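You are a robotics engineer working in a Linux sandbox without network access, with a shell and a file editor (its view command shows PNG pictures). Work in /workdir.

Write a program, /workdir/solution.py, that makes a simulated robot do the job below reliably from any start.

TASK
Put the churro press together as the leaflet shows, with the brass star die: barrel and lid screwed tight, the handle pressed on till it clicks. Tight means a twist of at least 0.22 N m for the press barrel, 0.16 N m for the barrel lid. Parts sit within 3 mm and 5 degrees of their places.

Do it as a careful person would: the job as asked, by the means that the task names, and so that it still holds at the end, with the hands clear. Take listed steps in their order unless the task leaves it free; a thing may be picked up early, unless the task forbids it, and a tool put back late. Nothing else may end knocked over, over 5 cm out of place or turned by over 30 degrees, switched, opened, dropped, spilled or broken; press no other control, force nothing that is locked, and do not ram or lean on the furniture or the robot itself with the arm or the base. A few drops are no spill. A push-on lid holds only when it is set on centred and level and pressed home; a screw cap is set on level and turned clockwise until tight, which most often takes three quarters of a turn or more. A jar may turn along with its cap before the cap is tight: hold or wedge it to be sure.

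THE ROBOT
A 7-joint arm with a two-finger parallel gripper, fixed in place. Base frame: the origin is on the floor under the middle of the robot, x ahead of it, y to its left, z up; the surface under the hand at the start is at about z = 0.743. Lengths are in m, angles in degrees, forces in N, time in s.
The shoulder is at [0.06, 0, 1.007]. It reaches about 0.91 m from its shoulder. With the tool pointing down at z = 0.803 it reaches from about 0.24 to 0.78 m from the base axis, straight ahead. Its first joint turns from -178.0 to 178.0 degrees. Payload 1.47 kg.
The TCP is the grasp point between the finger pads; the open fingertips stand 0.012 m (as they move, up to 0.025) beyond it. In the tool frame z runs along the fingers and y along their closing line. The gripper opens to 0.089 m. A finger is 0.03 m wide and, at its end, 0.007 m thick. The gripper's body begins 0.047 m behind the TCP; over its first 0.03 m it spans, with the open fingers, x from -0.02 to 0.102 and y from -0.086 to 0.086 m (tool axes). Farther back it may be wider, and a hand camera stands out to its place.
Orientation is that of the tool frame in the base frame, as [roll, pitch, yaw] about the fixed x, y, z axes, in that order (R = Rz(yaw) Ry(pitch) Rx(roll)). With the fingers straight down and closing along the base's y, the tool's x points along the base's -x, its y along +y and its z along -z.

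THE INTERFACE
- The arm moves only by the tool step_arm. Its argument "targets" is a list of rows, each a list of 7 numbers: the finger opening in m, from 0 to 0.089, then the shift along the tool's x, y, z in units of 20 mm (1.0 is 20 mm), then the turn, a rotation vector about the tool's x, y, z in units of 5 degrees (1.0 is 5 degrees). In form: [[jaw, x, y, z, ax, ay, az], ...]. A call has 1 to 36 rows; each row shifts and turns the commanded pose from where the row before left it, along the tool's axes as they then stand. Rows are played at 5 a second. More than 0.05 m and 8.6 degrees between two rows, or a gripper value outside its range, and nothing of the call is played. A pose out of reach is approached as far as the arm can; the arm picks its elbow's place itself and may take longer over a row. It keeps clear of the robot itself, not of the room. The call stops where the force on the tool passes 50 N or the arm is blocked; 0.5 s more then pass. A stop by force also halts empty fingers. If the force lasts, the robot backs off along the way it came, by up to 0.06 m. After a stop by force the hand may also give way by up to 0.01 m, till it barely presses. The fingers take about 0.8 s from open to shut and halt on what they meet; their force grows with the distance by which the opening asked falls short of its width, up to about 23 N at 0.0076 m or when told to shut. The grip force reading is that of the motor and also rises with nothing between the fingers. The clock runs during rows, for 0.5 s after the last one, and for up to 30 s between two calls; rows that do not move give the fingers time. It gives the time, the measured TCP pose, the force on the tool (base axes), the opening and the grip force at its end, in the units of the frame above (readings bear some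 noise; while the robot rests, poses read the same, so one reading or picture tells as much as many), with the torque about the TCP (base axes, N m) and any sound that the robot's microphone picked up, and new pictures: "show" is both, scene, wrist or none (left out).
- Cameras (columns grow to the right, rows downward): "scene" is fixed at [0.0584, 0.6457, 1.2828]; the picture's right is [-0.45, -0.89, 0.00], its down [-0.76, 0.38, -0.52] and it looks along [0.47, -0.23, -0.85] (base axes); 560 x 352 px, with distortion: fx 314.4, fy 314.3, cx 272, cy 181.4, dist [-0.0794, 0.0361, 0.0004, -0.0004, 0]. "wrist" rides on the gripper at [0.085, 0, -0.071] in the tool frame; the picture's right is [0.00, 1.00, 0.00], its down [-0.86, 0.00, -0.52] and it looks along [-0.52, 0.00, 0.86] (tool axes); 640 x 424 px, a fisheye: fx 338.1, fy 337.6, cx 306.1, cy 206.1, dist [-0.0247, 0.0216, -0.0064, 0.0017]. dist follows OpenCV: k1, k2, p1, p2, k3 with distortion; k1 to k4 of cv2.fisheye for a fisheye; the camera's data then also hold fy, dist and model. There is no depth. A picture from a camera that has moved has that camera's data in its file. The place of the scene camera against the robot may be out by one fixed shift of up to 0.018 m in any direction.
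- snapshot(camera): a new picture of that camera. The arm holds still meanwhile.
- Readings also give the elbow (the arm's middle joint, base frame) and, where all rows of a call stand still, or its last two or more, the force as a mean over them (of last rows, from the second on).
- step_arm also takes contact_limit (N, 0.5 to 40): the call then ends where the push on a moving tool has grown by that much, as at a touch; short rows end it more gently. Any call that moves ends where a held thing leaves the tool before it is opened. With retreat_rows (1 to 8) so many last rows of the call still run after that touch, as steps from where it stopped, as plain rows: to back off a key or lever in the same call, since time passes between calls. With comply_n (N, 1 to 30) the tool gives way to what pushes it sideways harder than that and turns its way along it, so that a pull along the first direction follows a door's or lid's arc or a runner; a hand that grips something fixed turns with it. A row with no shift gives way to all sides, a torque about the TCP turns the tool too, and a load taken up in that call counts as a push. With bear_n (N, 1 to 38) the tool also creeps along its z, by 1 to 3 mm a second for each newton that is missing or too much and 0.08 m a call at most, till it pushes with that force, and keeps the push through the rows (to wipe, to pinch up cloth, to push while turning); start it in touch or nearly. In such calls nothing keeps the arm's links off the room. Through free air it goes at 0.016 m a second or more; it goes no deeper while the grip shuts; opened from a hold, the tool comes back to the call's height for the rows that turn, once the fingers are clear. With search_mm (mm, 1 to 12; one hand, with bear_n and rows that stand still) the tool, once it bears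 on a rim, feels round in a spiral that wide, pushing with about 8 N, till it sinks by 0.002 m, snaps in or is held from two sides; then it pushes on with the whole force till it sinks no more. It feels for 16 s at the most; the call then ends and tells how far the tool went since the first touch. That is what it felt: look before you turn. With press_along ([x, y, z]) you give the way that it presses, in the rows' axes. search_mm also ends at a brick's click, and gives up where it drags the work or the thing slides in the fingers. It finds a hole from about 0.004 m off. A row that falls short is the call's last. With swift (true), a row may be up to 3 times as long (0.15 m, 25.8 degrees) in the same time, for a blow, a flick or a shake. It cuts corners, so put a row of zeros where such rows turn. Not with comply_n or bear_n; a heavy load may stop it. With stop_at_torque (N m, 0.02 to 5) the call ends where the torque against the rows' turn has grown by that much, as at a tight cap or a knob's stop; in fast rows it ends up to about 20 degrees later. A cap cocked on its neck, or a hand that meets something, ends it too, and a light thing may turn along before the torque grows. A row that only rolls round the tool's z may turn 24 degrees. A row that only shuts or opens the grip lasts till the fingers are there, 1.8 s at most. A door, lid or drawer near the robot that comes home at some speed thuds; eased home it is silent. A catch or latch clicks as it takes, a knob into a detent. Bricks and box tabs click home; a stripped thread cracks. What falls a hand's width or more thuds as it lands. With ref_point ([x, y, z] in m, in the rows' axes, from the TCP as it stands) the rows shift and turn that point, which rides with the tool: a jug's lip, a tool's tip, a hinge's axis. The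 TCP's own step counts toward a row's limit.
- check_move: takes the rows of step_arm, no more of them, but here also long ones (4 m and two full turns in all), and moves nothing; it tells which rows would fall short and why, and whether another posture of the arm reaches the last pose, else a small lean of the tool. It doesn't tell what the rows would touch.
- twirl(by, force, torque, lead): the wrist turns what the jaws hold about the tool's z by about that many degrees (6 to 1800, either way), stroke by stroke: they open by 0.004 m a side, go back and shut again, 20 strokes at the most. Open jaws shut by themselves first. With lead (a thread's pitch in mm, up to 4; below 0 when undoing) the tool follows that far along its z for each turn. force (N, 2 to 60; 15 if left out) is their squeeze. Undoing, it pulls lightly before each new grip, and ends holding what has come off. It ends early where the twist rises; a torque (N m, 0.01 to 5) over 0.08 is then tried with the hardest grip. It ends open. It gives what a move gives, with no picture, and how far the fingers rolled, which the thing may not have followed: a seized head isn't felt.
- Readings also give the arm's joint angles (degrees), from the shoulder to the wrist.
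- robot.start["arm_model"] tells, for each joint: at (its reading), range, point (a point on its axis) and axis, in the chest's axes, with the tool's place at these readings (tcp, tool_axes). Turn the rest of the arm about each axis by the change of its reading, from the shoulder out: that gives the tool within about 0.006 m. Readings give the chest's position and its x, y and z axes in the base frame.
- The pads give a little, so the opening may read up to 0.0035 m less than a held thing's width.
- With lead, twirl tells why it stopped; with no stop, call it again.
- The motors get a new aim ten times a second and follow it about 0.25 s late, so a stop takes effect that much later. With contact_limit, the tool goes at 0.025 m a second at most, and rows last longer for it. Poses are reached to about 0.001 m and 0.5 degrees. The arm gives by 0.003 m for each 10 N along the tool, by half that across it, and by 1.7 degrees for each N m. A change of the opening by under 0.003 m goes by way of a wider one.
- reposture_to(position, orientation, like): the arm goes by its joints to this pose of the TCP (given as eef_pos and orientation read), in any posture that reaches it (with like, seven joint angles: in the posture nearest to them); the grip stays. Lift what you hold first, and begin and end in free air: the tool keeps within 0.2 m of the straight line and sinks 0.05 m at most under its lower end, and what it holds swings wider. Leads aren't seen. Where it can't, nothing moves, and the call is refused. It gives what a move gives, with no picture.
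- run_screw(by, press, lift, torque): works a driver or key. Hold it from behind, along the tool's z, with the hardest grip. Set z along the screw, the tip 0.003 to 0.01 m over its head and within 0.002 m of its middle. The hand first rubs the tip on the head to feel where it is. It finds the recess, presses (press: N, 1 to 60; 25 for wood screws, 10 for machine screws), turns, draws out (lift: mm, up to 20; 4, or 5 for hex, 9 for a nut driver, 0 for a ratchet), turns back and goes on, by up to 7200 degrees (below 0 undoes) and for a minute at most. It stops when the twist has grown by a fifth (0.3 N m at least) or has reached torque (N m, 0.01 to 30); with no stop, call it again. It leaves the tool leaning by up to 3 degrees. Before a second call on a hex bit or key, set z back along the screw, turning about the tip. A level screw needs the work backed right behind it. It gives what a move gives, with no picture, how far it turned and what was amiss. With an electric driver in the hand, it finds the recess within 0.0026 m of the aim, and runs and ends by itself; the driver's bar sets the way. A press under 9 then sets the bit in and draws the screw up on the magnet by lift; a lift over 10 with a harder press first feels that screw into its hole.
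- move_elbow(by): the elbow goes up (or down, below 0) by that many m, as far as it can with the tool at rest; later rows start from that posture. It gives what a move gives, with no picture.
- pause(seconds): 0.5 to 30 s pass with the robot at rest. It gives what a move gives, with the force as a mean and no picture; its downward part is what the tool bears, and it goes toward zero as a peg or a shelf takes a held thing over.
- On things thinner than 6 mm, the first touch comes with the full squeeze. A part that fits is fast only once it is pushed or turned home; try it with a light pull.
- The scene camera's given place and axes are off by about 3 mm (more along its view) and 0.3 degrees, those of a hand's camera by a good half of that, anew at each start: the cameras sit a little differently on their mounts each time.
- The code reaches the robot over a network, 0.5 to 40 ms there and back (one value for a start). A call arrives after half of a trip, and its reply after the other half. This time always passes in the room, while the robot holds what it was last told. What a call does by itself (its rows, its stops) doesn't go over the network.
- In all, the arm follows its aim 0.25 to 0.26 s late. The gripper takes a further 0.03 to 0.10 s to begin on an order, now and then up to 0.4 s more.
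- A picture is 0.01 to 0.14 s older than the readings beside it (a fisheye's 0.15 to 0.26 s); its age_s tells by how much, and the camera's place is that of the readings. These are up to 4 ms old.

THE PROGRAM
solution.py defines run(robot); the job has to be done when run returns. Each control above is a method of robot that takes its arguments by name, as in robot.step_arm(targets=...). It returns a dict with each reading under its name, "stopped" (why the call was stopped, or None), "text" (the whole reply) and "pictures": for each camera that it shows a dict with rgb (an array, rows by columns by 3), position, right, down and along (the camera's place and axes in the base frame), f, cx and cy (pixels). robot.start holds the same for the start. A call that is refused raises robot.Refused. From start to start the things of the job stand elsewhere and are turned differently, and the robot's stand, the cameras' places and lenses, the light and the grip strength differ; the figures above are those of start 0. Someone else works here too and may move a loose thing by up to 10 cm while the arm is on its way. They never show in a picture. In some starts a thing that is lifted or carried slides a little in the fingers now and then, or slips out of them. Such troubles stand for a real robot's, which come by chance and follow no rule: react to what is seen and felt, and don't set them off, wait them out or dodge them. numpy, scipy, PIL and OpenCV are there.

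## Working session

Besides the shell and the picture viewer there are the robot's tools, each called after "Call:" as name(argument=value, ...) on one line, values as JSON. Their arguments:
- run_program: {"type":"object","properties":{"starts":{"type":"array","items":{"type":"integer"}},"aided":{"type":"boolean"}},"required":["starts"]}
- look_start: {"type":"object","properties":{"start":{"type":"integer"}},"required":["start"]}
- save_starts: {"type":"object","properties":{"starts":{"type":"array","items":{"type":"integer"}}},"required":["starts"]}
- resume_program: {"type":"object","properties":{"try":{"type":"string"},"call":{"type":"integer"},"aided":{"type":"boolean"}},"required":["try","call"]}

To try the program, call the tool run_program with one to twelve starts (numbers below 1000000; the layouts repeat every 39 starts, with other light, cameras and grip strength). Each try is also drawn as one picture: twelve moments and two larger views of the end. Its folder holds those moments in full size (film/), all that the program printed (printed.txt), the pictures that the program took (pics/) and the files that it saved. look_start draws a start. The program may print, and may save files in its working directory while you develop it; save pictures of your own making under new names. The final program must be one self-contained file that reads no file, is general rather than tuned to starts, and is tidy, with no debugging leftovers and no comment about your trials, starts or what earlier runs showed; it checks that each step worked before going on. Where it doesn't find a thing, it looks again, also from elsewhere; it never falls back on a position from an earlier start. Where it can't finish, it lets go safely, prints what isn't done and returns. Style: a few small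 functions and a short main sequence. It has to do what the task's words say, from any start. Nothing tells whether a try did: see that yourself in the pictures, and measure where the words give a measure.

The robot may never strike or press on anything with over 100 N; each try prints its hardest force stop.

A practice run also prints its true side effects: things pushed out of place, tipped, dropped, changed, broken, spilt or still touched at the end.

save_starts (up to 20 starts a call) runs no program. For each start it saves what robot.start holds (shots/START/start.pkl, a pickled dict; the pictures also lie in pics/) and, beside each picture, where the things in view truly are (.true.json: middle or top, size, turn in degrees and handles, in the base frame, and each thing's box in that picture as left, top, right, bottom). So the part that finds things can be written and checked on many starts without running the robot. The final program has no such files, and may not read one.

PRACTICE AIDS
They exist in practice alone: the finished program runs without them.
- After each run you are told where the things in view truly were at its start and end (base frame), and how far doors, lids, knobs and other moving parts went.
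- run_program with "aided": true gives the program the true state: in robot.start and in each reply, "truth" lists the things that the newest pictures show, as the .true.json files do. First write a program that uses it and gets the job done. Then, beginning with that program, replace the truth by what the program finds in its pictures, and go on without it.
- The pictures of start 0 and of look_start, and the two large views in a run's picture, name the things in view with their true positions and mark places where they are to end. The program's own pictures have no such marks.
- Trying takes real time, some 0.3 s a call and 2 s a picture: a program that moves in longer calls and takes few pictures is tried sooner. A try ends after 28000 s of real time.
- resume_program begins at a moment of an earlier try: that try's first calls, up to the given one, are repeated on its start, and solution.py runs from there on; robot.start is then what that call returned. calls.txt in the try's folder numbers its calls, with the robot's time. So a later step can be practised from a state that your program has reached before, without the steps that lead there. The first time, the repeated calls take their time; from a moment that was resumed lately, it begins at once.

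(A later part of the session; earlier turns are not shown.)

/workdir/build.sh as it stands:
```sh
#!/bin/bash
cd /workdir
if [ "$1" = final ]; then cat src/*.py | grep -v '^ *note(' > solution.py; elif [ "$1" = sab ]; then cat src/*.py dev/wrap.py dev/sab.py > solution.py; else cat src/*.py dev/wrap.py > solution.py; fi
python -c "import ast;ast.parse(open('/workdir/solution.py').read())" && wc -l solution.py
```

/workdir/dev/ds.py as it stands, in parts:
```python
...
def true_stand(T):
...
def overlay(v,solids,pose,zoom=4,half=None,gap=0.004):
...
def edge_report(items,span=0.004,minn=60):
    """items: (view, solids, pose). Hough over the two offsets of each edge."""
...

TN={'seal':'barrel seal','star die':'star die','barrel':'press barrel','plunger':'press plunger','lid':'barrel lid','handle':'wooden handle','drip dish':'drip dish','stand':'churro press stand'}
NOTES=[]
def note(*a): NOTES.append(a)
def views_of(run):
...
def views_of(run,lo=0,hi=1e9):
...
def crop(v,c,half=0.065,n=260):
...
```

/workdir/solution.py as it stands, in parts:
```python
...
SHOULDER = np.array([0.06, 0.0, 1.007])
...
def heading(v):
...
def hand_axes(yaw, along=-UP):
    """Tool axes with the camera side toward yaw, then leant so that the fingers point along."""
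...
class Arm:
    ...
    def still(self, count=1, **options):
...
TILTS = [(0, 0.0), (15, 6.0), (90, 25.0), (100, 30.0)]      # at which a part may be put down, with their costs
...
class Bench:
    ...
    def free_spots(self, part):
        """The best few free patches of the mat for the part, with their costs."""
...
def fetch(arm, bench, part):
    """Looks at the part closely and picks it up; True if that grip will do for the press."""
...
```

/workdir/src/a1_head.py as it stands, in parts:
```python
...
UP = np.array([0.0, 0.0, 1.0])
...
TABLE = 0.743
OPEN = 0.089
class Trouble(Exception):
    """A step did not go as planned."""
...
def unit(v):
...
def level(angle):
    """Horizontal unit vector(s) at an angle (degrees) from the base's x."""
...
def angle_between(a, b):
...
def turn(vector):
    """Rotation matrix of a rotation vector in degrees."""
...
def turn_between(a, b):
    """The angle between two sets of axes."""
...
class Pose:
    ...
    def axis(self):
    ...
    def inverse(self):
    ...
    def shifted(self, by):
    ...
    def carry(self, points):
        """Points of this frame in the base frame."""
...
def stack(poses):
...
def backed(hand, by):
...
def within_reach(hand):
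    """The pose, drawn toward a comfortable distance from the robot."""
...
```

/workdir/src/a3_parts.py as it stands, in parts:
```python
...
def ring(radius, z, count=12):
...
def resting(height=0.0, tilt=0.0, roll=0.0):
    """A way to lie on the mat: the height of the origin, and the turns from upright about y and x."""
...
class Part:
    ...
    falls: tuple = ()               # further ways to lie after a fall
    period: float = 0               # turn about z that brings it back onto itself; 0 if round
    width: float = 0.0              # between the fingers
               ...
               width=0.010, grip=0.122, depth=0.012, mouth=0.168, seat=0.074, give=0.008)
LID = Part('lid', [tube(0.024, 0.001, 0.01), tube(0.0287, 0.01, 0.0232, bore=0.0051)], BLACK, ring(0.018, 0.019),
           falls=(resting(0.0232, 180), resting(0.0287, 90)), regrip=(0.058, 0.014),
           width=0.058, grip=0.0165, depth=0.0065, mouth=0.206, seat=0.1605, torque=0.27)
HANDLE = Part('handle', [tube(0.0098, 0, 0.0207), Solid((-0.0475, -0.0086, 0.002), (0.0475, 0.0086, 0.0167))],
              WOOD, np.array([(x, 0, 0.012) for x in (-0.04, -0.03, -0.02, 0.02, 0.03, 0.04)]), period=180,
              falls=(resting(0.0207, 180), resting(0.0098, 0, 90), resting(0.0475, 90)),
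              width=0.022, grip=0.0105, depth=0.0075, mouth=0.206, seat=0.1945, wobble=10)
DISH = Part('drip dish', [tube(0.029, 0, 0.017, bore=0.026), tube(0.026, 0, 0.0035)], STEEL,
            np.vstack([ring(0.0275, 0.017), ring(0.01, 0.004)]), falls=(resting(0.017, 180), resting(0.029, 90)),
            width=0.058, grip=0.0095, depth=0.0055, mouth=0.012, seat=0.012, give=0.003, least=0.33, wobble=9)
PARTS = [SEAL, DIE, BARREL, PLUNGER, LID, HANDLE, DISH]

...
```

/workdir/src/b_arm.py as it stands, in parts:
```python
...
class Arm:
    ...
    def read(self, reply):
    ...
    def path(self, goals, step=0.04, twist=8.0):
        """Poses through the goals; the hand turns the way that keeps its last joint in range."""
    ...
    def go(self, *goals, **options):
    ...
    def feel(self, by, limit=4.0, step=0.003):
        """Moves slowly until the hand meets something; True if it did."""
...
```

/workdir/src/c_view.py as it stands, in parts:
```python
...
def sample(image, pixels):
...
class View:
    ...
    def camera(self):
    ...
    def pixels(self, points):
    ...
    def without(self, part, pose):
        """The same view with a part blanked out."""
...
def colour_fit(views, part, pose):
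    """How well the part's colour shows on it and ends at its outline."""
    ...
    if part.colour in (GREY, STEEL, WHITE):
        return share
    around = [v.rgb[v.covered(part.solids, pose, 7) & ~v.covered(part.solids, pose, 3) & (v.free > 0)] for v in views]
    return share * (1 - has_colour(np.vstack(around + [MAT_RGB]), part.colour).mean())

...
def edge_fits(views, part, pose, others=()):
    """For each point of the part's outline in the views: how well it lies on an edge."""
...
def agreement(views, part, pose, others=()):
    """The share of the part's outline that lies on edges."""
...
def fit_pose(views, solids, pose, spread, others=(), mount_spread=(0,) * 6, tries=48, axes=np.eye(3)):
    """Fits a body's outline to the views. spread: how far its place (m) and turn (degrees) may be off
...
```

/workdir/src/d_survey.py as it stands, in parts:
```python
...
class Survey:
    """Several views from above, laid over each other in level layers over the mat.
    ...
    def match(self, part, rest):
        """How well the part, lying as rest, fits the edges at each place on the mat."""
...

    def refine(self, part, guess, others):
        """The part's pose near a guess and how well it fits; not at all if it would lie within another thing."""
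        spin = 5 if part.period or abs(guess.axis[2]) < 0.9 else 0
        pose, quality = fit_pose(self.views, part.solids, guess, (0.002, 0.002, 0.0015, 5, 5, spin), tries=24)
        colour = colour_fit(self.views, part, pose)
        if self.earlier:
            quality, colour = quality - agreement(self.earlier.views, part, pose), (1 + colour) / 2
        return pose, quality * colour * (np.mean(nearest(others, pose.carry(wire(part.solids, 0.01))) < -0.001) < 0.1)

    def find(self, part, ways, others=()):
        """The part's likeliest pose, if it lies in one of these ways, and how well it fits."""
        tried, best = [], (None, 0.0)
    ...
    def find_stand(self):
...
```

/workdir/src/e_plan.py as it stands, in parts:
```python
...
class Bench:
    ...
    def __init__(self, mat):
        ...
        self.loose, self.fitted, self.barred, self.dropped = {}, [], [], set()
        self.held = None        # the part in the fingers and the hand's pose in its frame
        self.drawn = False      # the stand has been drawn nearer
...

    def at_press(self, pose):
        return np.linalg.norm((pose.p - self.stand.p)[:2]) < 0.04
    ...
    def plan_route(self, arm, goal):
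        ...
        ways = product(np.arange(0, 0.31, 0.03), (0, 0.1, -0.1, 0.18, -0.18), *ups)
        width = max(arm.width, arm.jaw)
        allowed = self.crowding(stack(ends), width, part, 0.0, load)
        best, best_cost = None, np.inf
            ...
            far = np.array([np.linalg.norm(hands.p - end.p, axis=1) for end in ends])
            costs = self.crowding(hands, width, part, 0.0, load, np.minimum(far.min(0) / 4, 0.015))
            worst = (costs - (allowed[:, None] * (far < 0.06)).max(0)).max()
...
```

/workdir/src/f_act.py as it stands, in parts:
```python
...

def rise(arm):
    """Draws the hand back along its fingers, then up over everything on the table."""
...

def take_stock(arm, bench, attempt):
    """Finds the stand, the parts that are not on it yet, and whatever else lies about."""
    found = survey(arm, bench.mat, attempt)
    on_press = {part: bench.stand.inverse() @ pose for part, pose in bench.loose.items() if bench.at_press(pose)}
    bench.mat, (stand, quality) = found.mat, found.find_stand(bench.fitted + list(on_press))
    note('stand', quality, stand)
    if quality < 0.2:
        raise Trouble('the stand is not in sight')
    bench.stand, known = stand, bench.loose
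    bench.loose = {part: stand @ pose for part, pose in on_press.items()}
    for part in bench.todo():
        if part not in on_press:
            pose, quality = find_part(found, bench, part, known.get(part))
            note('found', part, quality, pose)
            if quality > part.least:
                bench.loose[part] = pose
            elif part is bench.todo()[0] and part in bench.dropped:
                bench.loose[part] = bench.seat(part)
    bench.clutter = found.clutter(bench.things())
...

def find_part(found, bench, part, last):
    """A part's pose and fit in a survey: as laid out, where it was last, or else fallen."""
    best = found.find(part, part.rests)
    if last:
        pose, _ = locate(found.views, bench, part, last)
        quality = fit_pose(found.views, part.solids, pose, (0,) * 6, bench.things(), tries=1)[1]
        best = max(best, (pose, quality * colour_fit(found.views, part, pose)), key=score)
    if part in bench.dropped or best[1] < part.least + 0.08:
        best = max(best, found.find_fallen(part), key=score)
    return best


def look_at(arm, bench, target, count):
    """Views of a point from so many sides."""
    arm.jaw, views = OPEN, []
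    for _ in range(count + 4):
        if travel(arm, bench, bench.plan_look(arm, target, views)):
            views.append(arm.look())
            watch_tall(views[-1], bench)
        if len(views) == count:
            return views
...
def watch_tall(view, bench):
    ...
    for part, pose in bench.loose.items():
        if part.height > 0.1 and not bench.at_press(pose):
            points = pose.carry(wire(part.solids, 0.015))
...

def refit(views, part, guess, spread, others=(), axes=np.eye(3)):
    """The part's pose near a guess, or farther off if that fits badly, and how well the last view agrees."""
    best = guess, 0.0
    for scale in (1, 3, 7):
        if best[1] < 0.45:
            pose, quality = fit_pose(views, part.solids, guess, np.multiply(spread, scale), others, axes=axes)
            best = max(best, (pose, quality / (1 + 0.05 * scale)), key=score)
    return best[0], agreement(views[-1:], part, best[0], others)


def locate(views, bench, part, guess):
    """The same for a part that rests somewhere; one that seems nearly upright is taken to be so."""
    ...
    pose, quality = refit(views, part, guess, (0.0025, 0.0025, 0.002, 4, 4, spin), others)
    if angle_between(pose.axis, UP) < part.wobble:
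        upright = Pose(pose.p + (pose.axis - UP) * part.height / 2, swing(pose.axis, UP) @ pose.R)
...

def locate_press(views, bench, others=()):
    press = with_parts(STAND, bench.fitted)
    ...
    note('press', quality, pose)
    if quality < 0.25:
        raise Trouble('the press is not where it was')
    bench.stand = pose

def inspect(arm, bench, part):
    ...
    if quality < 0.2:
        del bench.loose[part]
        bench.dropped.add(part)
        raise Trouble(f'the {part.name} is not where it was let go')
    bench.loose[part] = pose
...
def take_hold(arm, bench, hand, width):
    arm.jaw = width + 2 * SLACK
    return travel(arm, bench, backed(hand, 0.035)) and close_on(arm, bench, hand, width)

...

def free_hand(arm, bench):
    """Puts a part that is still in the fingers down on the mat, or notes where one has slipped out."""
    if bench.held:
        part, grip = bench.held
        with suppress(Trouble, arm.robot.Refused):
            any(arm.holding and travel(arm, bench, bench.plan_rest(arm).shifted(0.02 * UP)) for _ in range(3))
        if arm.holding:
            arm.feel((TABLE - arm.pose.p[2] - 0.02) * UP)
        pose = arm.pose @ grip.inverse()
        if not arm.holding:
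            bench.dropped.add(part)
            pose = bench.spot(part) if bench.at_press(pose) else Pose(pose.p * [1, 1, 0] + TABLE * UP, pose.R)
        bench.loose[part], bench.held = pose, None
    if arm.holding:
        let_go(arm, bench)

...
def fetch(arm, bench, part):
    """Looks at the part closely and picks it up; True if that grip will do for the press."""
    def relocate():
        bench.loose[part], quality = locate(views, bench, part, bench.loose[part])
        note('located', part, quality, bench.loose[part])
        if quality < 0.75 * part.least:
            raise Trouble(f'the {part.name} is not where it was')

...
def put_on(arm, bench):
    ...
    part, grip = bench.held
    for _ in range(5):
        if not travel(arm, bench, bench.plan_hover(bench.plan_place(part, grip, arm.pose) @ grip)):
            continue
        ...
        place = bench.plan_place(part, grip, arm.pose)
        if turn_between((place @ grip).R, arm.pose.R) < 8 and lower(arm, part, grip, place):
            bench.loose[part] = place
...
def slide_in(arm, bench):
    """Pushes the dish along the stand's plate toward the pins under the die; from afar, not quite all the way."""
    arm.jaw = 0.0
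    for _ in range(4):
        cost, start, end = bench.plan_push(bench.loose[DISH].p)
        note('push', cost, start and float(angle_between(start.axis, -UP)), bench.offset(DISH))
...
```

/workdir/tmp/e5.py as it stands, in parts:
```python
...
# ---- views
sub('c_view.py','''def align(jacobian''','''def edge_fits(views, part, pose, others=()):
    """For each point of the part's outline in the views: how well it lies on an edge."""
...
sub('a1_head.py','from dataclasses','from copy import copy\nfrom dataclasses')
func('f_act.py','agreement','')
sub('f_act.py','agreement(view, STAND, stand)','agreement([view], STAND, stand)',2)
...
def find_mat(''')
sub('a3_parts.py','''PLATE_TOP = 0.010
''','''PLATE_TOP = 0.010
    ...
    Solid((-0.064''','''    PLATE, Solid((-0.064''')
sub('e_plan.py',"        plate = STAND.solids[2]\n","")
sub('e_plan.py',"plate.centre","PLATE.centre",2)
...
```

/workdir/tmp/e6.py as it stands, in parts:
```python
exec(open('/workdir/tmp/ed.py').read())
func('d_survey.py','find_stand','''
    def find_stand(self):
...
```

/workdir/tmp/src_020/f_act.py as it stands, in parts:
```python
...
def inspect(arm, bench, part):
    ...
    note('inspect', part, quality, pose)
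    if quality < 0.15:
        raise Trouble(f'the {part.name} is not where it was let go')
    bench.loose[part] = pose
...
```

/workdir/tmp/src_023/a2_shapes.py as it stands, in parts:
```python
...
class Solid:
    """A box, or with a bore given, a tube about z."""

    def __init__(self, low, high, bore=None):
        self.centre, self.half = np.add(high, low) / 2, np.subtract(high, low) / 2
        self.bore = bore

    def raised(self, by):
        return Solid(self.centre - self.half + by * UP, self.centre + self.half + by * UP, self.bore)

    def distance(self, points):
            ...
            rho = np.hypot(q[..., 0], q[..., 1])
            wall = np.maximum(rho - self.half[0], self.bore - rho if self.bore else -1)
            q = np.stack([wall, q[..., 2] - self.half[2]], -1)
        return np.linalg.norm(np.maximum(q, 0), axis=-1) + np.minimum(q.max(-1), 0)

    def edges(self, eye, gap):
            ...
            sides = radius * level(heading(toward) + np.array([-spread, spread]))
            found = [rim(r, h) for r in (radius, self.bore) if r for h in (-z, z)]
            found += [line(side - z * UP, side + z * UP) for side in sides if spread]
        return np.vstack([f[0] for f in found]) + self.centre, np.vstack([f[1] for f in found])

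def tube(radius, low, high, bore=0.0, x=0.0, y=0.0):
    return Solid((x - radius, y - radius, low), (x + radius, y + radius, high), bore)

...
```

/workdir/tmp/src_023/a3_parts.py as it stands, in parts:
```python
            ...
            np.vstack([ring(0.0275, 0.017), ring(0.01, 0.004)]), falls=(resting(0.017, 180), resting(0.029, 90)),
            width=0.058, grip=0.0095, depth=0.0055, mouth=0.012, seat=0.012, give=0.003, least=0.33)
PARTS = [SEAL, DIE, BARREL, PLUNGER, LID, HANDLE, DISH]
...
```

View /workdir/tmp/o.png

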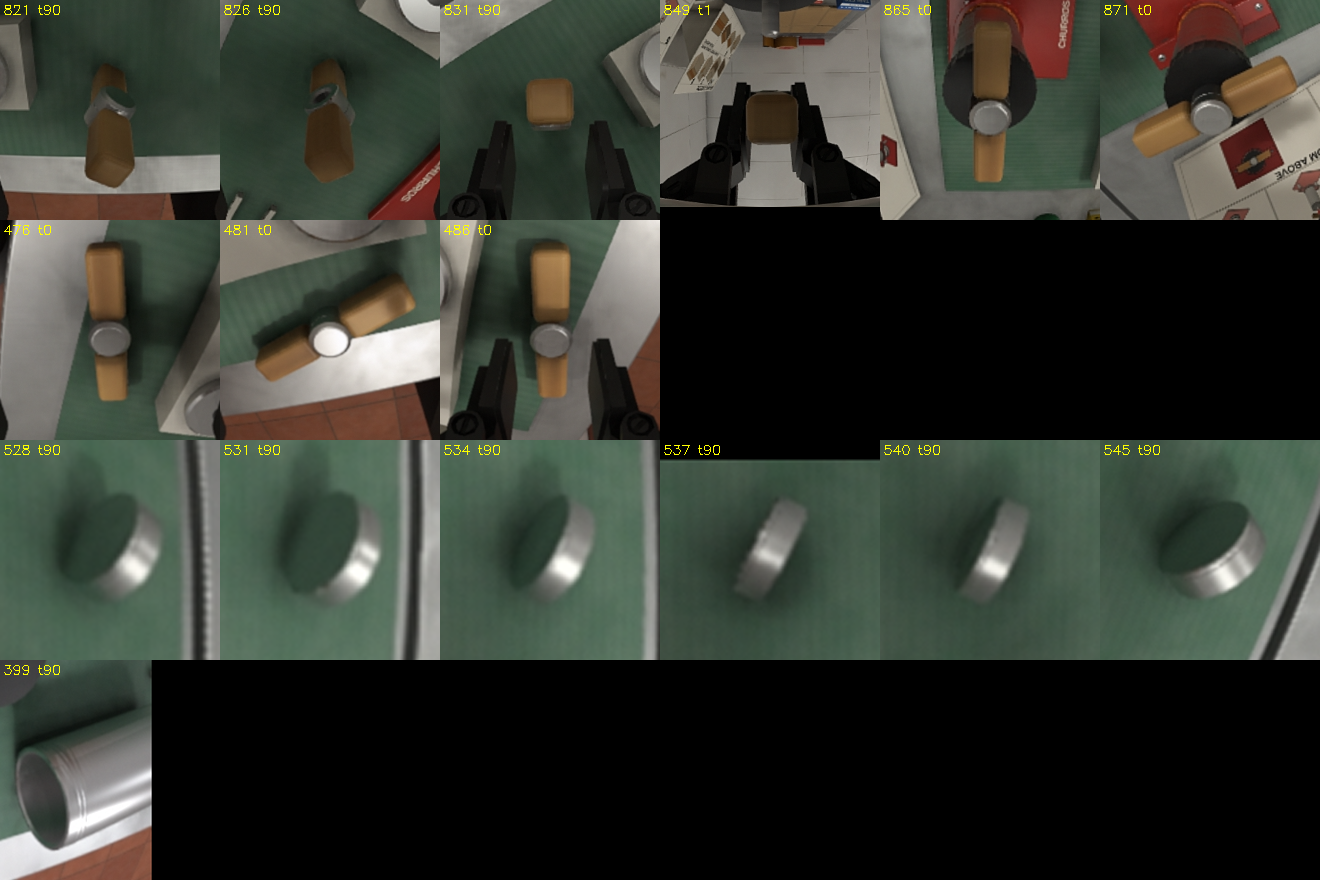

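```bash
cd /workdir && cat > tmp/e7.py <<'EOF'
exec(open('/workdir/tmp/ed.py').read())
func('d_survey.py','refine','''
    def refine(self, part, guess, others):
        """The part's pose near a guess and how well it fits; not at all if it would lie within another thing."""
        spin = 5 if part.period or abs(guess.axis[2]) < 0.9 else 0
        pose, quality = fit_pose(self.views, part.solids, guess, (0.002, 0.002, 0.0015, 5, 5, spin), tries=24)
        colour = colour_fit(self.views, part, pose)
        if self.earlier and quality:
            quality -= edge_fits(self.earlier.views, part, pose).sum() / len(edge_fits(self.views, part, pose))
            colour = (1 + colour) / 2
        return pose, quality * colour * (np.mean(nearest(others, pose.carry(wire(part.solids, 0.01))) < -0.001) < 0.1)
''')
sub('c_view.py','''        return share
    around''','''        return max(share, 0.5 * (abs(pose.axis[2]) < 0.7))      # on its side, steel mirrors the mat
    around''')
sub('a3_parts.py','''    period: float = 0 ''','''    twins: int = 1                  # ways to lie, rolled about x, that look alike from afar
    period: float = 0 ''')
sub('a3_parts.py',"resting(0.0287, 90)), regrip","resting(0.0287, 90)), twins=2, regrip")
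sub('a3_parts.py',"resting(0.0475, 90)),\n","resting(0.0475, 90)), twins=4,\n")
sub('a3_parts.py',"""np.vstack([ring(0.0275, 0.017), ring(0.01, 0.004)]), falls=(resting(0.017, 180), resting(0.029, 90)),
""","""np.vstack([ring(0.0275, 0.017), ring(0.01, 0.004)]),
            falls=(resting(0.017, 180), resting(0.029, 90)), twins=2,
""")
sub('e_plan.py',"        self.held = None  ","        self.backgrounds = {}   # for each part: views of the table with that part blanked out\n        self.held = None  ")
sub('e_plan.py','''        width = max(arm.width, arm.jaw)
        allowed = self.crowding(stack(ends), width,''','''        allowed = self.crowding(stack(ends), arm.width,''')
sub('e_plan.py',"costs = self.crowding(hands, width, part, 0.0, load, np","costs = self.crowding(hands, arm.width, part, 0.0, load, np")
func('f_act.py','take_stock','''
def take_stock(arm, bench, attempt):
    """Finds the stand, the parts that are not on it yet, and whatever else lies about."""
    found = survey(arm, bench.mat, attempt)
    stand, quality = found.find_stand()
    note('stand', quality, stand)
    if quality < 0.17:
        raise Trouble('the stand is not in sight')
    known = bench.loose
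    bench.loose = {part: stand @ bench.stand.inverse() @ pose for part, pose in known.items() if bench.at_press(pose)}
    bench.mat, bench.stand = found.mat, stand
    for part in sorted(bench.todo(), key=lambda part: part in bench.dropped):
        pose = bench.loose.get(part) or find_part(found, bench, part, known.get(part))
        if pose or (part in bench.dropped and part is bench.todo()[0]):
            bench.loose[part] = pose or bench.seat(part)
    bench.clutter = found.clutter(bench.things())
    return found.views
''')
func('f_act.py','find_part','''
def find_part(found, bench, part, last):
    """A part's pose in a survey, or None: where it was last, by what has changed since, or as it is laid out."""
    others = bench.things()
    if part in bench.backgrounds:
        changes = Survey(found.views, found.mat, bench.backgrounds[part])
        pose, quality = changes.refine(part, last, others) if last else (None, 0.0)
        if quality < 0.4:
            pose, quality = max((pose, quality + 0.04), changes.find_fallen(part, others), key=score)
        note('refound', part, quality, pose)
        if quality > 0.2:
            return pose
    if part not in bench.dropped:
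        pose, quality = found.find(part, part.rests, others)
        note('found', part, quality, pose)
        if quality > part.least:
            bench.backgrounds[part] = [view.without(part, pose) for view in found.views]
            return pose
    return None
''')
sub('f_act.py','''def rise(arm):''','''def set_jaw(arm, bench, width):
    """Sets the opening of the empty fingers, drawing back first if they would meet something."""
    if width != arm.jaw:
        backs, (low, high) = np.arange(0, 0.09, 0.02), sorted((width, arm.width))
        hands = stack([backed(arm.pose, back) for back in backs])
        best = np.argmin(bench.crowding(hands, low, slack=(high - low) / 2) + 150 * backs)
        if best:
            note('backed', backs[best])
            arm.go(within_reach(hands[best]), step=0.015)
        arm.grip(width)


def rise(arm):''')
sub('f_act.py',"    arm.jaw, views = OPEN, []\n","    set_jaw(arm, bench, OPEN)\n    views = []\n")
sub('f_act.py',"    arm.jaw = width + 2 * SLACK\n    return travel","    set_jaw(arm, bench, width + 2 * SLACK)\n    return travel")
sub('f_act.py',"        arm.jaw = width + 2 * SLACK\n","        set_jaw(arm, bench, width + 2 * SLACK)\n")
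sub('f_act.py',"    arm.jaw = 0.0\n    for _ in range(4):\n        cost","    set_jaw(arm, bench, 0.0)\n    for _ in range(4):\n        cost")
sub('f_act.py',"if part.height > 0.1 and not bench.at_press(pose):","if part.height * pose.axis[2] > 0.1 and not bench.at_press(pose):")
func('f_act.py','refit','''
def refit(views, part, guess, spread, others=(), axes=np.eye(3)):
    """The part's pose near a guess, or farther off if that fits badly, and how well the views agree with it."""
    best = guess, 0.0
    for scale in (1, 3, 7):
        if best[1] < 0.45:
            pose, quality = fit_pose(views, part.solids, guess, np.multiply(spread, scale), others, axes=axes)
            best = max(best, (pose, quality / (1 + 0.05 * scale)), key=score)
    shares = [agreement([view], part, best[0], others) for view in views]
    return best[0], min(max(shares), 1.5 * shares[-1])
''')
sub('f_act.py','''def locate_press(''','''def which_way_up(views, bench, part, pose):
    """Of the poses of a fallen part that look alike from afar, the one that close views bear out best."""
    def evidence(twin):
        total = np.sum(edge_fits(views, part, twin, bench.things(part)) - 0.3)
        for view in views * (part is HANDLE):       # its socket is a dark hole, its other end is bright
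            facing = twin.axis @ unit(view.camera.p - twin.p)
            end = view.pixels(twin.carry(ring(0.0015, part.height * (facing > 0), 6)))
            total += 25 * facing * np.tanh((sample(view.rgb, end[None]).mean() - 45) / 15) * (abs(facing) > 0.3)
        note('twin', part, total, twin)
        return total

    middle, rolls = part.height / 2 * UP, turn(np.outer(np.arange(0, 360, 360 / part.twins), [1, 0, 0]))
    return max((locate(views, bench, part, pose @ Pose(middle - R @ middle, R))[0] for R in rolls), key=evidence)


def locate_press(''')
sub('f_act.py','''    if quality < 0.25:
        raise Trouble('the press is not where it was')''','''    if quality < 0.25:
        bench.barred.append(views[-1].hand)
        raise Trouble('the press is not where it was')''')
sub('f_act.py','''        del bench.loose[part]
        bench.dropped.add(part)
''','''        bench.barred.append(views[-1].hand)
        bench.lose(part)
''')
sub('e_plan.py','''    def at_press(self''','''    def lose(self, part):
        self.loose.pop(part, None)
        self.dropped.add(part)

    def at_press(self''')
func('f_act.py','free_hand','''
def free_hand(arm, bench):
    """Puts a part that is still in the fingers down on the mat, or notes that it has slipped out."""
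    if bench.held:
        part, grip = bench.held
        with suppress(Trouble, arm.robot.Refused):
            any(arm.holding and travel(arm, bench, bench.plan_rest(arm).shifted(0.02 * UP)) for _ in range(3))
        if arm.holding:
            arm.feel((TABLE - arm.pose.p[2] - 0.02) * UP)
        bench.loose[part], bench.held = arm.pose @ grip.inverse(), None
        if not arm.holding:
            bench.lose(part)
    if arm.holding:
        let_go(arm, bench)
''')
sub('f_act.py','''        if quality < 0.75 * part.least:
''','''        if quality < 0.15:
''')
sub('f_act.py','''        relocate()
        grip, width, direct''','''        relocate()
        if part.twins > 1 and part in bench.dropped:
            bench.loose[part] = which_way_up(views, bench, part, bench.loose[part])
        grip, width, direct''')
sub('f_act.py','''    for _ in range(5):
        if not travel(arm, bench, bench.plan_hover''','''    for attempt in range(5):
        if not travel(arm, bench, bench.plan_hover''')
sub('f_act.py','''        if turn_between((place @ grip).R, arm.pose.R) < 8 and lower(arm, part, grip, place):''','''        aim = place.shifted(0.0007 * (attempt > 1) * level(120.0 * attempt))
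        if turn_between((place @ grip).R, arm.pose.R) < 8 and lower(arm, part, grip, aim):''')
sub('f_act.py','''            pose, quality = max((pose, quality + 0.04), changes.find_fallen(part, others), key=score)
''','''            fallen = changes.find_fallen(part, others)
            if fallen[1] > max(quality + 0.04, 0.2):
                bench.dropped.add(part)
                pose, quality = fallen
''')
EOF
python tmp/e7.py; cat > tmp/w9.py <<'EOF'
exec(open('dev/ds.py').read())
import re
jobs=[]
for run in sorted(glob.glob('runs/02[34]_*'))[int(sys.argv[1])::2]:
    L=[l for l in open(run+'/notes.txt')]; n={}
    for l in L:
        m=re.match(r'(\d+) \d+s plan (lid|handle|drip dish) ',l)
        if not m: continue
        c=int(m[1]); p=[x for x in PARTS if x.name==m[2]][0]
        V=list(views_of(run,c-12,c).values())[-2:]; t=V[-1].T[TN[p.name]]; key=(p.name,round(t['tilt']/45))
        if key in n or ('023' in run and t['tilt']<20): continue
        n[key]=1
        loc=[x for x in L if x.startswith('%d '%c) and 'located' in x][0]
        b=Bench(None); b.stand=true_stand(V[-1].T); best=(None,-1)
        ways=[w for w in p.rests+p.falls if abs(angle_between(w.axis,UP)-t['tilt'])<20 and abs(w.p[2]+w.axis[2]*p.height/2+TABLE-t['centre'][2])<0.006]
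        for w in ways[:1]:
            for yaw in ([t['yaw']] if t['tilt']<20 or t['tilt']>160 else range(0,360,30)):
                R=turn(yaw*UP)@w.R; best=max(best,locate(V,b,p,Pose(t['centre']-R[:,2]*p.height/2,R)),key=score)
        if best[0] is None: continue
        NOTES.clear(); r=which_way_up(V,b,p,best[0])
        print(os.path.basename(run),c,p.name,t['tilt'],'q%.2f'%best[1],['%.0f@t%.0f'%(x[2],angle_between(x[3].axis,UP)) for x in NOTES],flush=True)
EOF
export OMP_NUM_THREADS=1; (python tmp/w9.py 0 >tmp/a0 & python tmp/w9.py 1 >tmp/a1; wait); cat tmp/a0 tmp/a1 | sort -k3,4
```

```text
023_start108 882 drip dish 90 q0.53 ['18@t89', '10@t91']
023_start4 918 drip dish 90 q0.00 ['0@t90', '0@t90']
024_start1 478 drip dish 0 q0.64 ['145@t0', '225@t180']
024_start10 540 drip dish 4 q0.65 ['55@t0', '240@t176']
024_start11 913 drip dish 0 q0.62 ['136@t0', '207@t180']
024_start12 999 drip dish 0 q0.62 ['158@t0', '222@t179']
024_start14 572 drip dish 0 q0.62 ['147@t0', '237@t179']
024_start15 476 drip dish 0 q0.63 ['139@t0', '185@t180']
024_start16 630 drip dish 5 q0.64 ['41@t0', '205@t176']
024_start2 763 drip dish 0 q0.70 ['159@t0', '211@t179']
024_start5 500 drip dish 0 q0.62 ['161@t0', '239@t180']
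024_start7 480 drip dish 0 q0.66 ['153@t0', '228@t179']
024_start8 537 drip dish 0 q0.50 ['155@t0', '257@t180']
024_start9 522 drip dish 5 q0.63 ['47@t0', '199@t176']
024_start1 418 handle 0 q0.44 ['59@t0', '-0@t94', '-10@t177', '19@t85']
024_start10 482 handle 0 q0.51 ['56@t0', '30@t88', '-6@t175', '-7@t88']
024_start11 852 handle 0 q0.51 ['78@t0', '41@t92', '15@t176', '33@t88']
024_start12 833 handle 0 q0.46 ['88@t0', '5@t82', '5@t178', '17@t99']
024_start14 516 handle 0 q0.46 ['69@t0', '13@t85', '4@t177', '31@t95']
024_start15 416 handle 0 q0.53 ['70@t0', '34@t87', '-6@t176', '8@t94']
024_start16 582 handle 0 q0.46 ['87@t0', '1@t83', '-5@t179', '15@t97']
024_start2 706 handle 0 q0.57 ['75@t0', '49@t87', '25@t176', '18@t92']
024_start5 439 handle 0 q0.48 ['85@t0', '17@t97', '11@t176', '14@t86']
024_start8 481 handle 0 q0.44 ['61@t0', '8@t89', '3@t177', '8@t85']
024_start9 463 handle 0 q0.46 ['86@t0', '22@t88', '16@t175', '30@t92']
024_start7 422 handle 4 q0.52 ['52@t0', '36@t91', '14@t173', '49@t89']
023_start108 768 handle 90 q0.36 ['26@t90', '-6@t90', '24@t90', '3@t90']
024_start1 329 lid 0 q0.57 ['76@t0', '-36@t161']
024_start10 362 lid 0 q0.54 ['67@t0', '-16@t161']
024_start11 742 lid 0 q0.66 ['101@t0', '10@t179']
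024_start12 628 lid 0 q0.52 ['61@t0', '-30@t176']
024_start14 416 lid 0 q0.54 ['68@t0', '-20@t175']
024_start15 322 lid 0 q0.60 ['67@t0', '-10@t177']
024_start16 474 lid 0 q0.53 ['65@t0', '-25@t177']
024_start2 600 lid 0 q0.58 ['77@t0', '-38@t177']
024_start5 338 lid 0 q0.55 ['83@t0', '-0@t178']
024_start7 327 lid 0 q0.53 ['71@t0', '-5@t178']
024_start8 377 lid 0 q0.60 ['81@t0', '-16@t164']
024_start9 360 lid 0 q0.62 ['92@t0', '5@t178']
023_start43 577 lid 180 q0.34 ['45@t178', '39@t0']
023_start43 165 lid 90 q0.40 ['27@t89', '-21@t90']
```

```bash
cd /workdir && cat > tmp/w10.py <<'EOF'
exec(open('dev/ds.py').read())
V=list(views_of('023_start43',565,590).values())[:3]; t=V[0].T['barrel lid']; print(t)
b=Bench(None); b.stand=true_stand(V[-1].T); R=turn([0,180,0])
P,q=locate(V,b,LID,Pose(t['centre']-R[:,2]*LID.height/2,R)); print(P.p,q)
ims=[crop(v,t['centre'],0.04,330) for v in V]; ims2=[cv2.resize(overlay(v,LID.solids,P),(330,330)) for v in V]
ims=[np.clip(i*2.0,0,255).astype(np.uint8) for i in ims]
cv2.imwrite('tmp/o.png',np.vstack([np.hstack(ims),np.hstack(ims2)]))
edge_report([(v,LID.solids,P) for v in V],minn=20)
EOF
python tmp/w10.py
```

```text
{'name': 'barrel lid', 'centre': [0.366, 0.612, 0.754], 'size': [0.058, 0.058, 0.023], 'yaw': -29.0, 'tilt': 180, 'foot_top_z': [0.743, 0.766]}
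[0.3668 0.6118 0.7675] 0.40019603246314095
   0 ring 0.024 0.001 n 168 now 0.27 | out +2.2 up +3.8 -> 0.35 | out only +0.0 -> 0.27
   0 ring 0.024 0.01 n 77 now 0.39 | out +0.0 up +0.0 -> 0.39 | out only +0.0 -> 0.39
   0 side 0.024 0 n 24 now 0.27 | out +4.0 up +0.0 -> 0.52 | out only +4.0 -> 0.52
   1 ring 0.0287 0.01 n 143 now 0.43 | out +0.0 up +0.0 -> 0.43 | out only +0.0 -> 0.43
   1 ring 0.0287 0.0232 n 81 now 0.61 | out +0.2 up -0.8 -> 0.62 | out only +0.0 -> 0.61
   1 side 0.0287 0 n 25 now 0.32 | out +0.4 up +0.0 -> 0.43 | out only +0.4 -> 0.43
```

View /workdir/tmp/o.png

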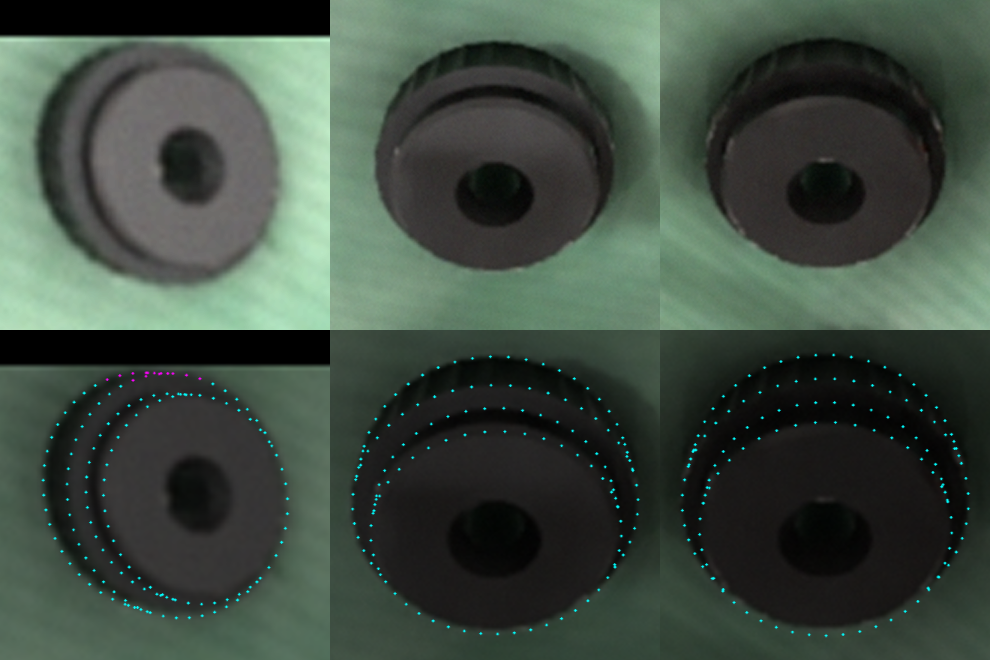

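```bash
cd /workdir && cat > tmp/e8.py <<'EOF'
exec(open('/workdir/tmp/ed.py').read())
sub('a3_parts.py',"tube(0.024, 0.001, 0.01), tube(0.0287","tube(0.024, 0.001, 0.01, bore=0.009), tube(0.0287")
sub('a3_parts.py',"[tube(0.029, 0, 0.017, bore=0.026), tube(0.026, 0, 0.0035)]","[tube(0.029, 0.0003, 0.017, bore=0.026), tube(0.0287, 0, 0.0035)]")
sub('a3_parts.py',", least=0.33, wobble=9)",", least=0.33)")
sub('f_act.py',"    if angle_between(pose.axis, UP) < part.wobble:","    if angle_between(pose.axis, UP) < part.wobble + 7 * (part is DISH and bench.at_press(pose)):")
EOF
python tmp/e8.py; python tmp/w10.py; export OMP_NUM_THREADS=1; sed -i 's/(lid|handle|drip dish) /(lid|drip dish) /' tmp/w9.py; (python tmp/w9.py 0 >tmp/a0 & python tmp/w9.py 1 >tmp/a1; wait); cat tmp/a0 tmp/a1 | sort -k3,4
```

```text
{'name': 'barrel lid', 'centre': [0.366, 0.612, 0.754], 'size': [0.058, 0.058, 0.023], 'yaw': -29.0, 'tilt': 180, 'foot_top_z': [0.743, 0.766]}
[0.3667 0.6117 0.7674] 0.37078749420618456
   0 ring 0.009 0.001 n 72 now 0.42 | out +0.0 up +0.2 -> 0.44 | out only +0.0 -> 0.42
   0 ring 0.009 0.01 n 33 now 0.05 | out +2.2 up -4.0 -> 0.25 | out only +4.0 -> 0.20
   0 ring 0.024 0.001 n 168 now 0.26 | out +2.4 up +3.8 -> 0.37 | out only -0.2 -> 0.26
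   0 ring 0.024 0.01 n 77 now 0.39 | out +0.2 up -0.8 -> 0.40 | out only +0.0 -> 0.39
   0 side 0.024 0 n 24 now 0.24 | out +4.0 up +0.0 -> 0.53 | out only +4.0 -> 0.53
   1 ring 0.0051 0.01 n 37 now 0.03 | out +0.4 up -4.0 -> 0.20 | out only +2.4 -> 0.12
   1 ring 0.0287 0.01 n 143 now 0.42 | out +0.0 up -0.2 -> 0.43 | out only +0.0 -> 0.42
   1 ring 0.0287 0.0232 n 81 now 0.58 | out +0.2 up -0.8 -> 0.60 | out only +0.0 -> 0.58
   1 side 0.0287 0 n 25 now 0.36 | out +0.2 up +0.0 -> 0.42 | out only +0.2 -> 0.42
023_start108 882 drip dish 90 q0.47 ['10@t91', '13@t89']
023_start4 918 drip dish 90 q0.00 ['0@t90', '0@t90']
024_start1 478 drip dish 0 q0.68 ['147@t0', '207@t180']
024_start10 540 drip dish 4 q0.79 ['157@t5', '204@t175']
024_start11 913 drip dish 0 q0.65 ['129@t0', '174@t179']
024_start12 999 drip dish 0 q0.67 ['147@t0', '218@t179']
024_start14 572 drip dish 0 q0.72 ['152@t0', '199@t179']
024_start15 476 drip dish 0 q0.69 ['124@t0', '191@t180']
024_start16 630 drip dish 5 q0.70 ['124@t4', '151@t176']
024_start2 763 drip dish 0 q0.70 ['137@t0', '195@t179']
024_start5 500 drip dish 0 q0.66 ['157@t0', '225@t179']
024_start7 480 drip dish 0 q0.74 ['144@t0', '213@t179']
024_start8 537 drip dish 0 q0.59 ['170@t0', '231@t179']
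024_start9 522 drip dish 5 q0.66 ['137@t4', '190@t176']
024_start1 329 lid 0 q0.57 ['77@t0', '-73@t175']
024_start10 362 lid 0 q0.54 ['67@t0', '-52@t162']
024_start11 742 lid 0 q0.66 ['101@t0', '-8@t179']
024_start12 628 lid 0 q0.51 ['60@t0', '-56@t161']
024_start14 416 lid 0 q0.54 ['67@t0', '-43@t174']
024_start15 322 lid 0 q0.60 ['66@t0', '-34@t178']
024_start16 474 lid 0 q0.53 ['66@t0', '-46@t178']
024_start2 600 lid 0 q0.58 ['76@t0', '-56@t166']
024_start5 338 lid 0 q0.55 ['81@t0', '-18@t179']
024_start7 327 lid 0 q0.52 ['71@t0', '-28@t179']
024_start8 377 lid 0 q0.60 ['81@t0', '-18@t179']
024_start9 360 lid 0 q0.62 ['92@t0', '-13@t178']
023_start43 577 lid 180 q0.31 ['48@t178', '39@t0']
023_start43 165 lid 90 q0.42 ['24@t88', '-22@t90']
```

```bash
cd /workdir && cat > tmp/e9.py <<'EOF'
exec(open('/workdir/tmp/ed.py').read())
sub('a2_shapes.py','''    """A box, or with a bore given, a tube about z."""

    def __init__(self, low, high, bore=None):
        self.centre, self.half = np.add(high, low) / 2, np.subtract(high, low) / 2
        self.bore = bore

    def raised(self, by):
        return Solid(self.centre - self.half + by * UP, self.centre + self.half + by * UP, self.bore)
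''','''    """A box; with a bore given, a tube about z; with a floor's thickness too, a cup."""

    def __init__(self, low, high, bore=None, floor=0.0):
        self.centre, self.half = np.add(high, low) / 2, np.subtract(high, low) / 2
        self.bore, self.floor = bore, floor

    def raised(self, by):
        return Solid(self.centre - self.half + by * UP, self.centre + self.half + by * UP, self.bore, self.floor)
''')
sub('a2_shapes.py','''            wall = np.maximum(rho - self.half[0], self.bore - rho if self.bore else -1)
            q = np.stack([wall, q[..., 2] - self.half[2]], -1)
''','''            hollow = self.bore - rho if self.bore else -1
            if self.floor:
                hollow = np.minimum(hollow, points[..., 2] - self.centre[2] + self.half[2] - self.floor)
            q = np.stack([np.maximum(rho - self.half[0], hollow), q[..., 2] - self.half[2]], -1)
''')
sub('a2_shapes.py','''            found = [rim(r, h) for r in (radius, self.bore) if r for h in (-z, z)]
''','''            found = [rim(r, h) for r, low in ((radius, -z), (self.bore, self.floor - z)) if r for h in (low, z)]
''')
sub('a2_shapes.py','''def tube(radius, low, high, bore=0.0, x=0.0, y=0.0):
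    return Solid((x - radius, y - radius, low), (x + radius, y + radius, high), bore)''','''def tube(radius, low, high, bore=0.0, floor=0.0, x=0.0):
    return Solid((x - radius, -radius, low), (x + radius, radius, high), bore, floor)''')
sub('a3_parts.py',"[tube(0.029, 0.0003, 0.017, bore=0.026), tube(0.0287, 0, 0.0035)]","[tube(0.029, 0, 0.017, bore=0.026, floor=0.0035)]")
sub('f_act.py',"bench.things(part)) - 0.3)","bench.things(part)) - 0.22)")
EOF
python tmp/e9.py; export OMP_NUM_THREADS=1; sed -i 's/(lid|drip dish) /(lid|drip dish|handle) /' tmp/w9.py; (python tmp/w9.py 0 >tmp/a0 & python tmp/w9.py 1 >tmp/a1; wait); cat tmp/a0 tmp/a1 | sort -k3,4 | sed 's/02[34]_start//' | tr -d "'" | paste - - | column -t -s$'\t'
```

```text
bash: column: command not found
```

```bash
cd /workdir && cat tmp/a0 tmp/a1 | sort -k3,4 | sed 's/02[34]_start//' | tr -d "'" | paste - - 
```

```text
108 882 drip dish 90 q0.47 [8@t88, 13@t91]	4 918 drip dish 90 q0.00 [0@t90, 0@t90]
1 478 drip dish 0 q0.64 [183@t0, 99@t180]	10 540 drip dish 4 q0.65 [182@t5, 100@t175]
11 913 drip dish 0 q0.62 [174@t0, 90@t180]	12 999 drip dish 0 q0.62 [196@t0, 118@t179]
14 572 drip dish 0 q0.62 [184@t0, 107@t179]	15 476 drip dish 0 q0.63 [177@t0, 102@t179]
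16 630 drip dish 5 q0.64 [170@t4, 74@t174]	2 763 drip dish 0 q0.70 [197@t0, 101@t179]
5 500 drip dish 0 q0.62 [199@t0, 112@t179]	7 480 drip dish 0 q0.66 [191@t0, 118@t179]
8 537 drip dish 0 q0.50 [193@t0, 114@t179]	9 522 drip dish 5 q0.63 [179@t4, 107@t176]
1 418 handle 0 q0.44 [88@t0, 29@t94, 19@t177, 48@t85]	10 482 handle 0 q0.51 [83@t0, 58@t88, 22@t175, 21@t88]
11 852 handle 0 q0.51 [107@t0, 70@t92, 44@t176, 62@t88]	12 833 handle 0 q0.46 [118@t0, 35@t82, 35@t178, 47@t99]
14 516 handle 0 q0.46 [98@t0, 41@t85, 33@t177, 60@t95]	15 416 handle 0 q0.53 [98@t0, 63@t87, 23@t176, 37@t94]
16 582 handle 0 q0.46 [117@t0, 30@t83, 26@t179, 45@t97]	2 706 handle 0 q0.57 [103@t0, 78@t87, 53@t176, 47@t92]
5 439 handle 0 q0.48 [114@t0, 47@t97, 38@t176, 44@t86]	8 481 handle 0 q0.44 [87@t0, 35@t89, 32@t177, 37@t85]
9 463 handle 0 q0.46 [116@t0, 52@t88, 43@t175, 59@t92]	7 422 handle 4 q0.52 [80@t0, 65@t91, 43@t173, 78@t89]
108 768 handle 90 q0.36 [53@t90, 21@t90, 51@t90, 30@t90]	1 329 lid 0 q0.57 [100@t0, -31@t175]
10 362 lid 0 q0.54 [91@t0, -10@t162]	11 742 lid 0 q0.66 [125@t0, 33@t179]
12 628 lid 0 q0.51 [84@t0, -14@t161]	14 416 lid 0 q0.54 [91@t0, -1@t174]
15 322 lid 0 q0.60 [90@t0, 7@t178]	16 474 lid 0 q0.53 [89@t0, -6@t178]
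2 600 lid 0 q0.58 [100@t0, -14@t166]	5 338 lid 0 q0.55 [105@t0, 23@t179]
7 327 lid 0 q0.52 [95@t0, 14@t179]	8 377 lid 0 q0.60 [105@t0, 23@t179]
9 360 lid 0 q0.62 [116@t0, 29@t178]	43 577 lid 180 q0.31 [89@t178, 62@t0]
43 165 lid 90 q0.42 [56@t88, 6@t90]	
```

```bash
cd /workdir && cat > dev/sab.py <<'EOF'

# ================= dev sabotage: lay parts down before the job, or let go of them in mid-air
import os
START=int(os.getcwd().split('start')[-1]) if 'start' in os.getcwd() else -1
exec(SABCFG)
_draw=draw_nearer; _put=put_on
def draw_nearer(arm,bench):
    todo=SAB.pop(START,[])
    keep=list(TILTS); placings=Bench.placings
    for name,tilts in todo:
        part=[p for p in PARTS if p.name==name][0]
        for t in tilts:
            note('SABOTAGE',name,t)
            TILTS[:]=[(t,0.0)]+([(165,5.0),(150,10.0)] if t==180 else [])
            Bench.placings=lambda s,p,g,w:(None,np.array([1e3]))
            try:
                try: fetch(arm,bench,part)
                except Trouble as e: note('TROUBLE sab',e)
                free_hand(arm,bench); take_stock(arm,bench,0)
            finally: TILTS[:]=keep; Bench.placings=placings
        bench.lose(part)
    if todo: note('SABOTAGE done'); take_stock(arm,bench,0)
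    _draw(arm,bench)
def put_on(arm,bench):
    part,grip=bench.held; todo=DROP.get(START,{}).get(part.name)
    if not todo: return _put(arm,bench)
    height,lean=todo.pop(0); spots,_=bench.free_spots(part)
    goal=Pose(spots[0]+(height+part.grip)*UP,hand_axes(heading(spots[0]-SHOULDER)+20,unit(-UP-np.tan(np.radians(lean))*level(heading(spots[0]-SHOULDER)+30))))
    ok=travel(arm,bench,within_reach(goal)); arm.grip(OPEN); arm.still(5); note('SABOTAGE dropped',part,height,lean,ok)
    raise Trouble('let go')
EOF
cat > dev/sabcfg.py <<'EOF'
SABCFG='''
SAB={17:[('barrel',[90,180])], 18:[('drip dish',[90,180])], 20:[('handle',[90,180])]}
DROP={21:{'seal':[(0.2,30)],'barrel':[(0.15,25)],'handle':[(0.2,40)]},
      22:{'star die':[(0.2,10)],'plunger':[(0.15,10)],'drip dish':[(0.2,45)]},
      23:{'barrel':[(0.2,10)],'lid':[(0.2,45)],'handle':[(0.25,10)]},
      24:{'star die':[(0.12,40)],'lid':[(0.25,20)],'drip dish':[(0.25,30)]},
      25:{'barrel':[(0.1,35)],'plunger':[(0.2,25)],'handle':[(0.12,55)]},
      26:{'lid':[(0.15,55)],'handle':[(0.22,25)],'drip dish':[(0.15,58)]}}
'''
EOF
sed -i 's#dev/wrap.py dev/sab.py#dev/wrap.py dev/sabcfg.py dev/sab.py#' build.sh && ./build.sh sab && python -m pyflakes solution.py 2>&1 | head
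```

```text
1657 solution.py
python3.13: No module named pyflakes
```

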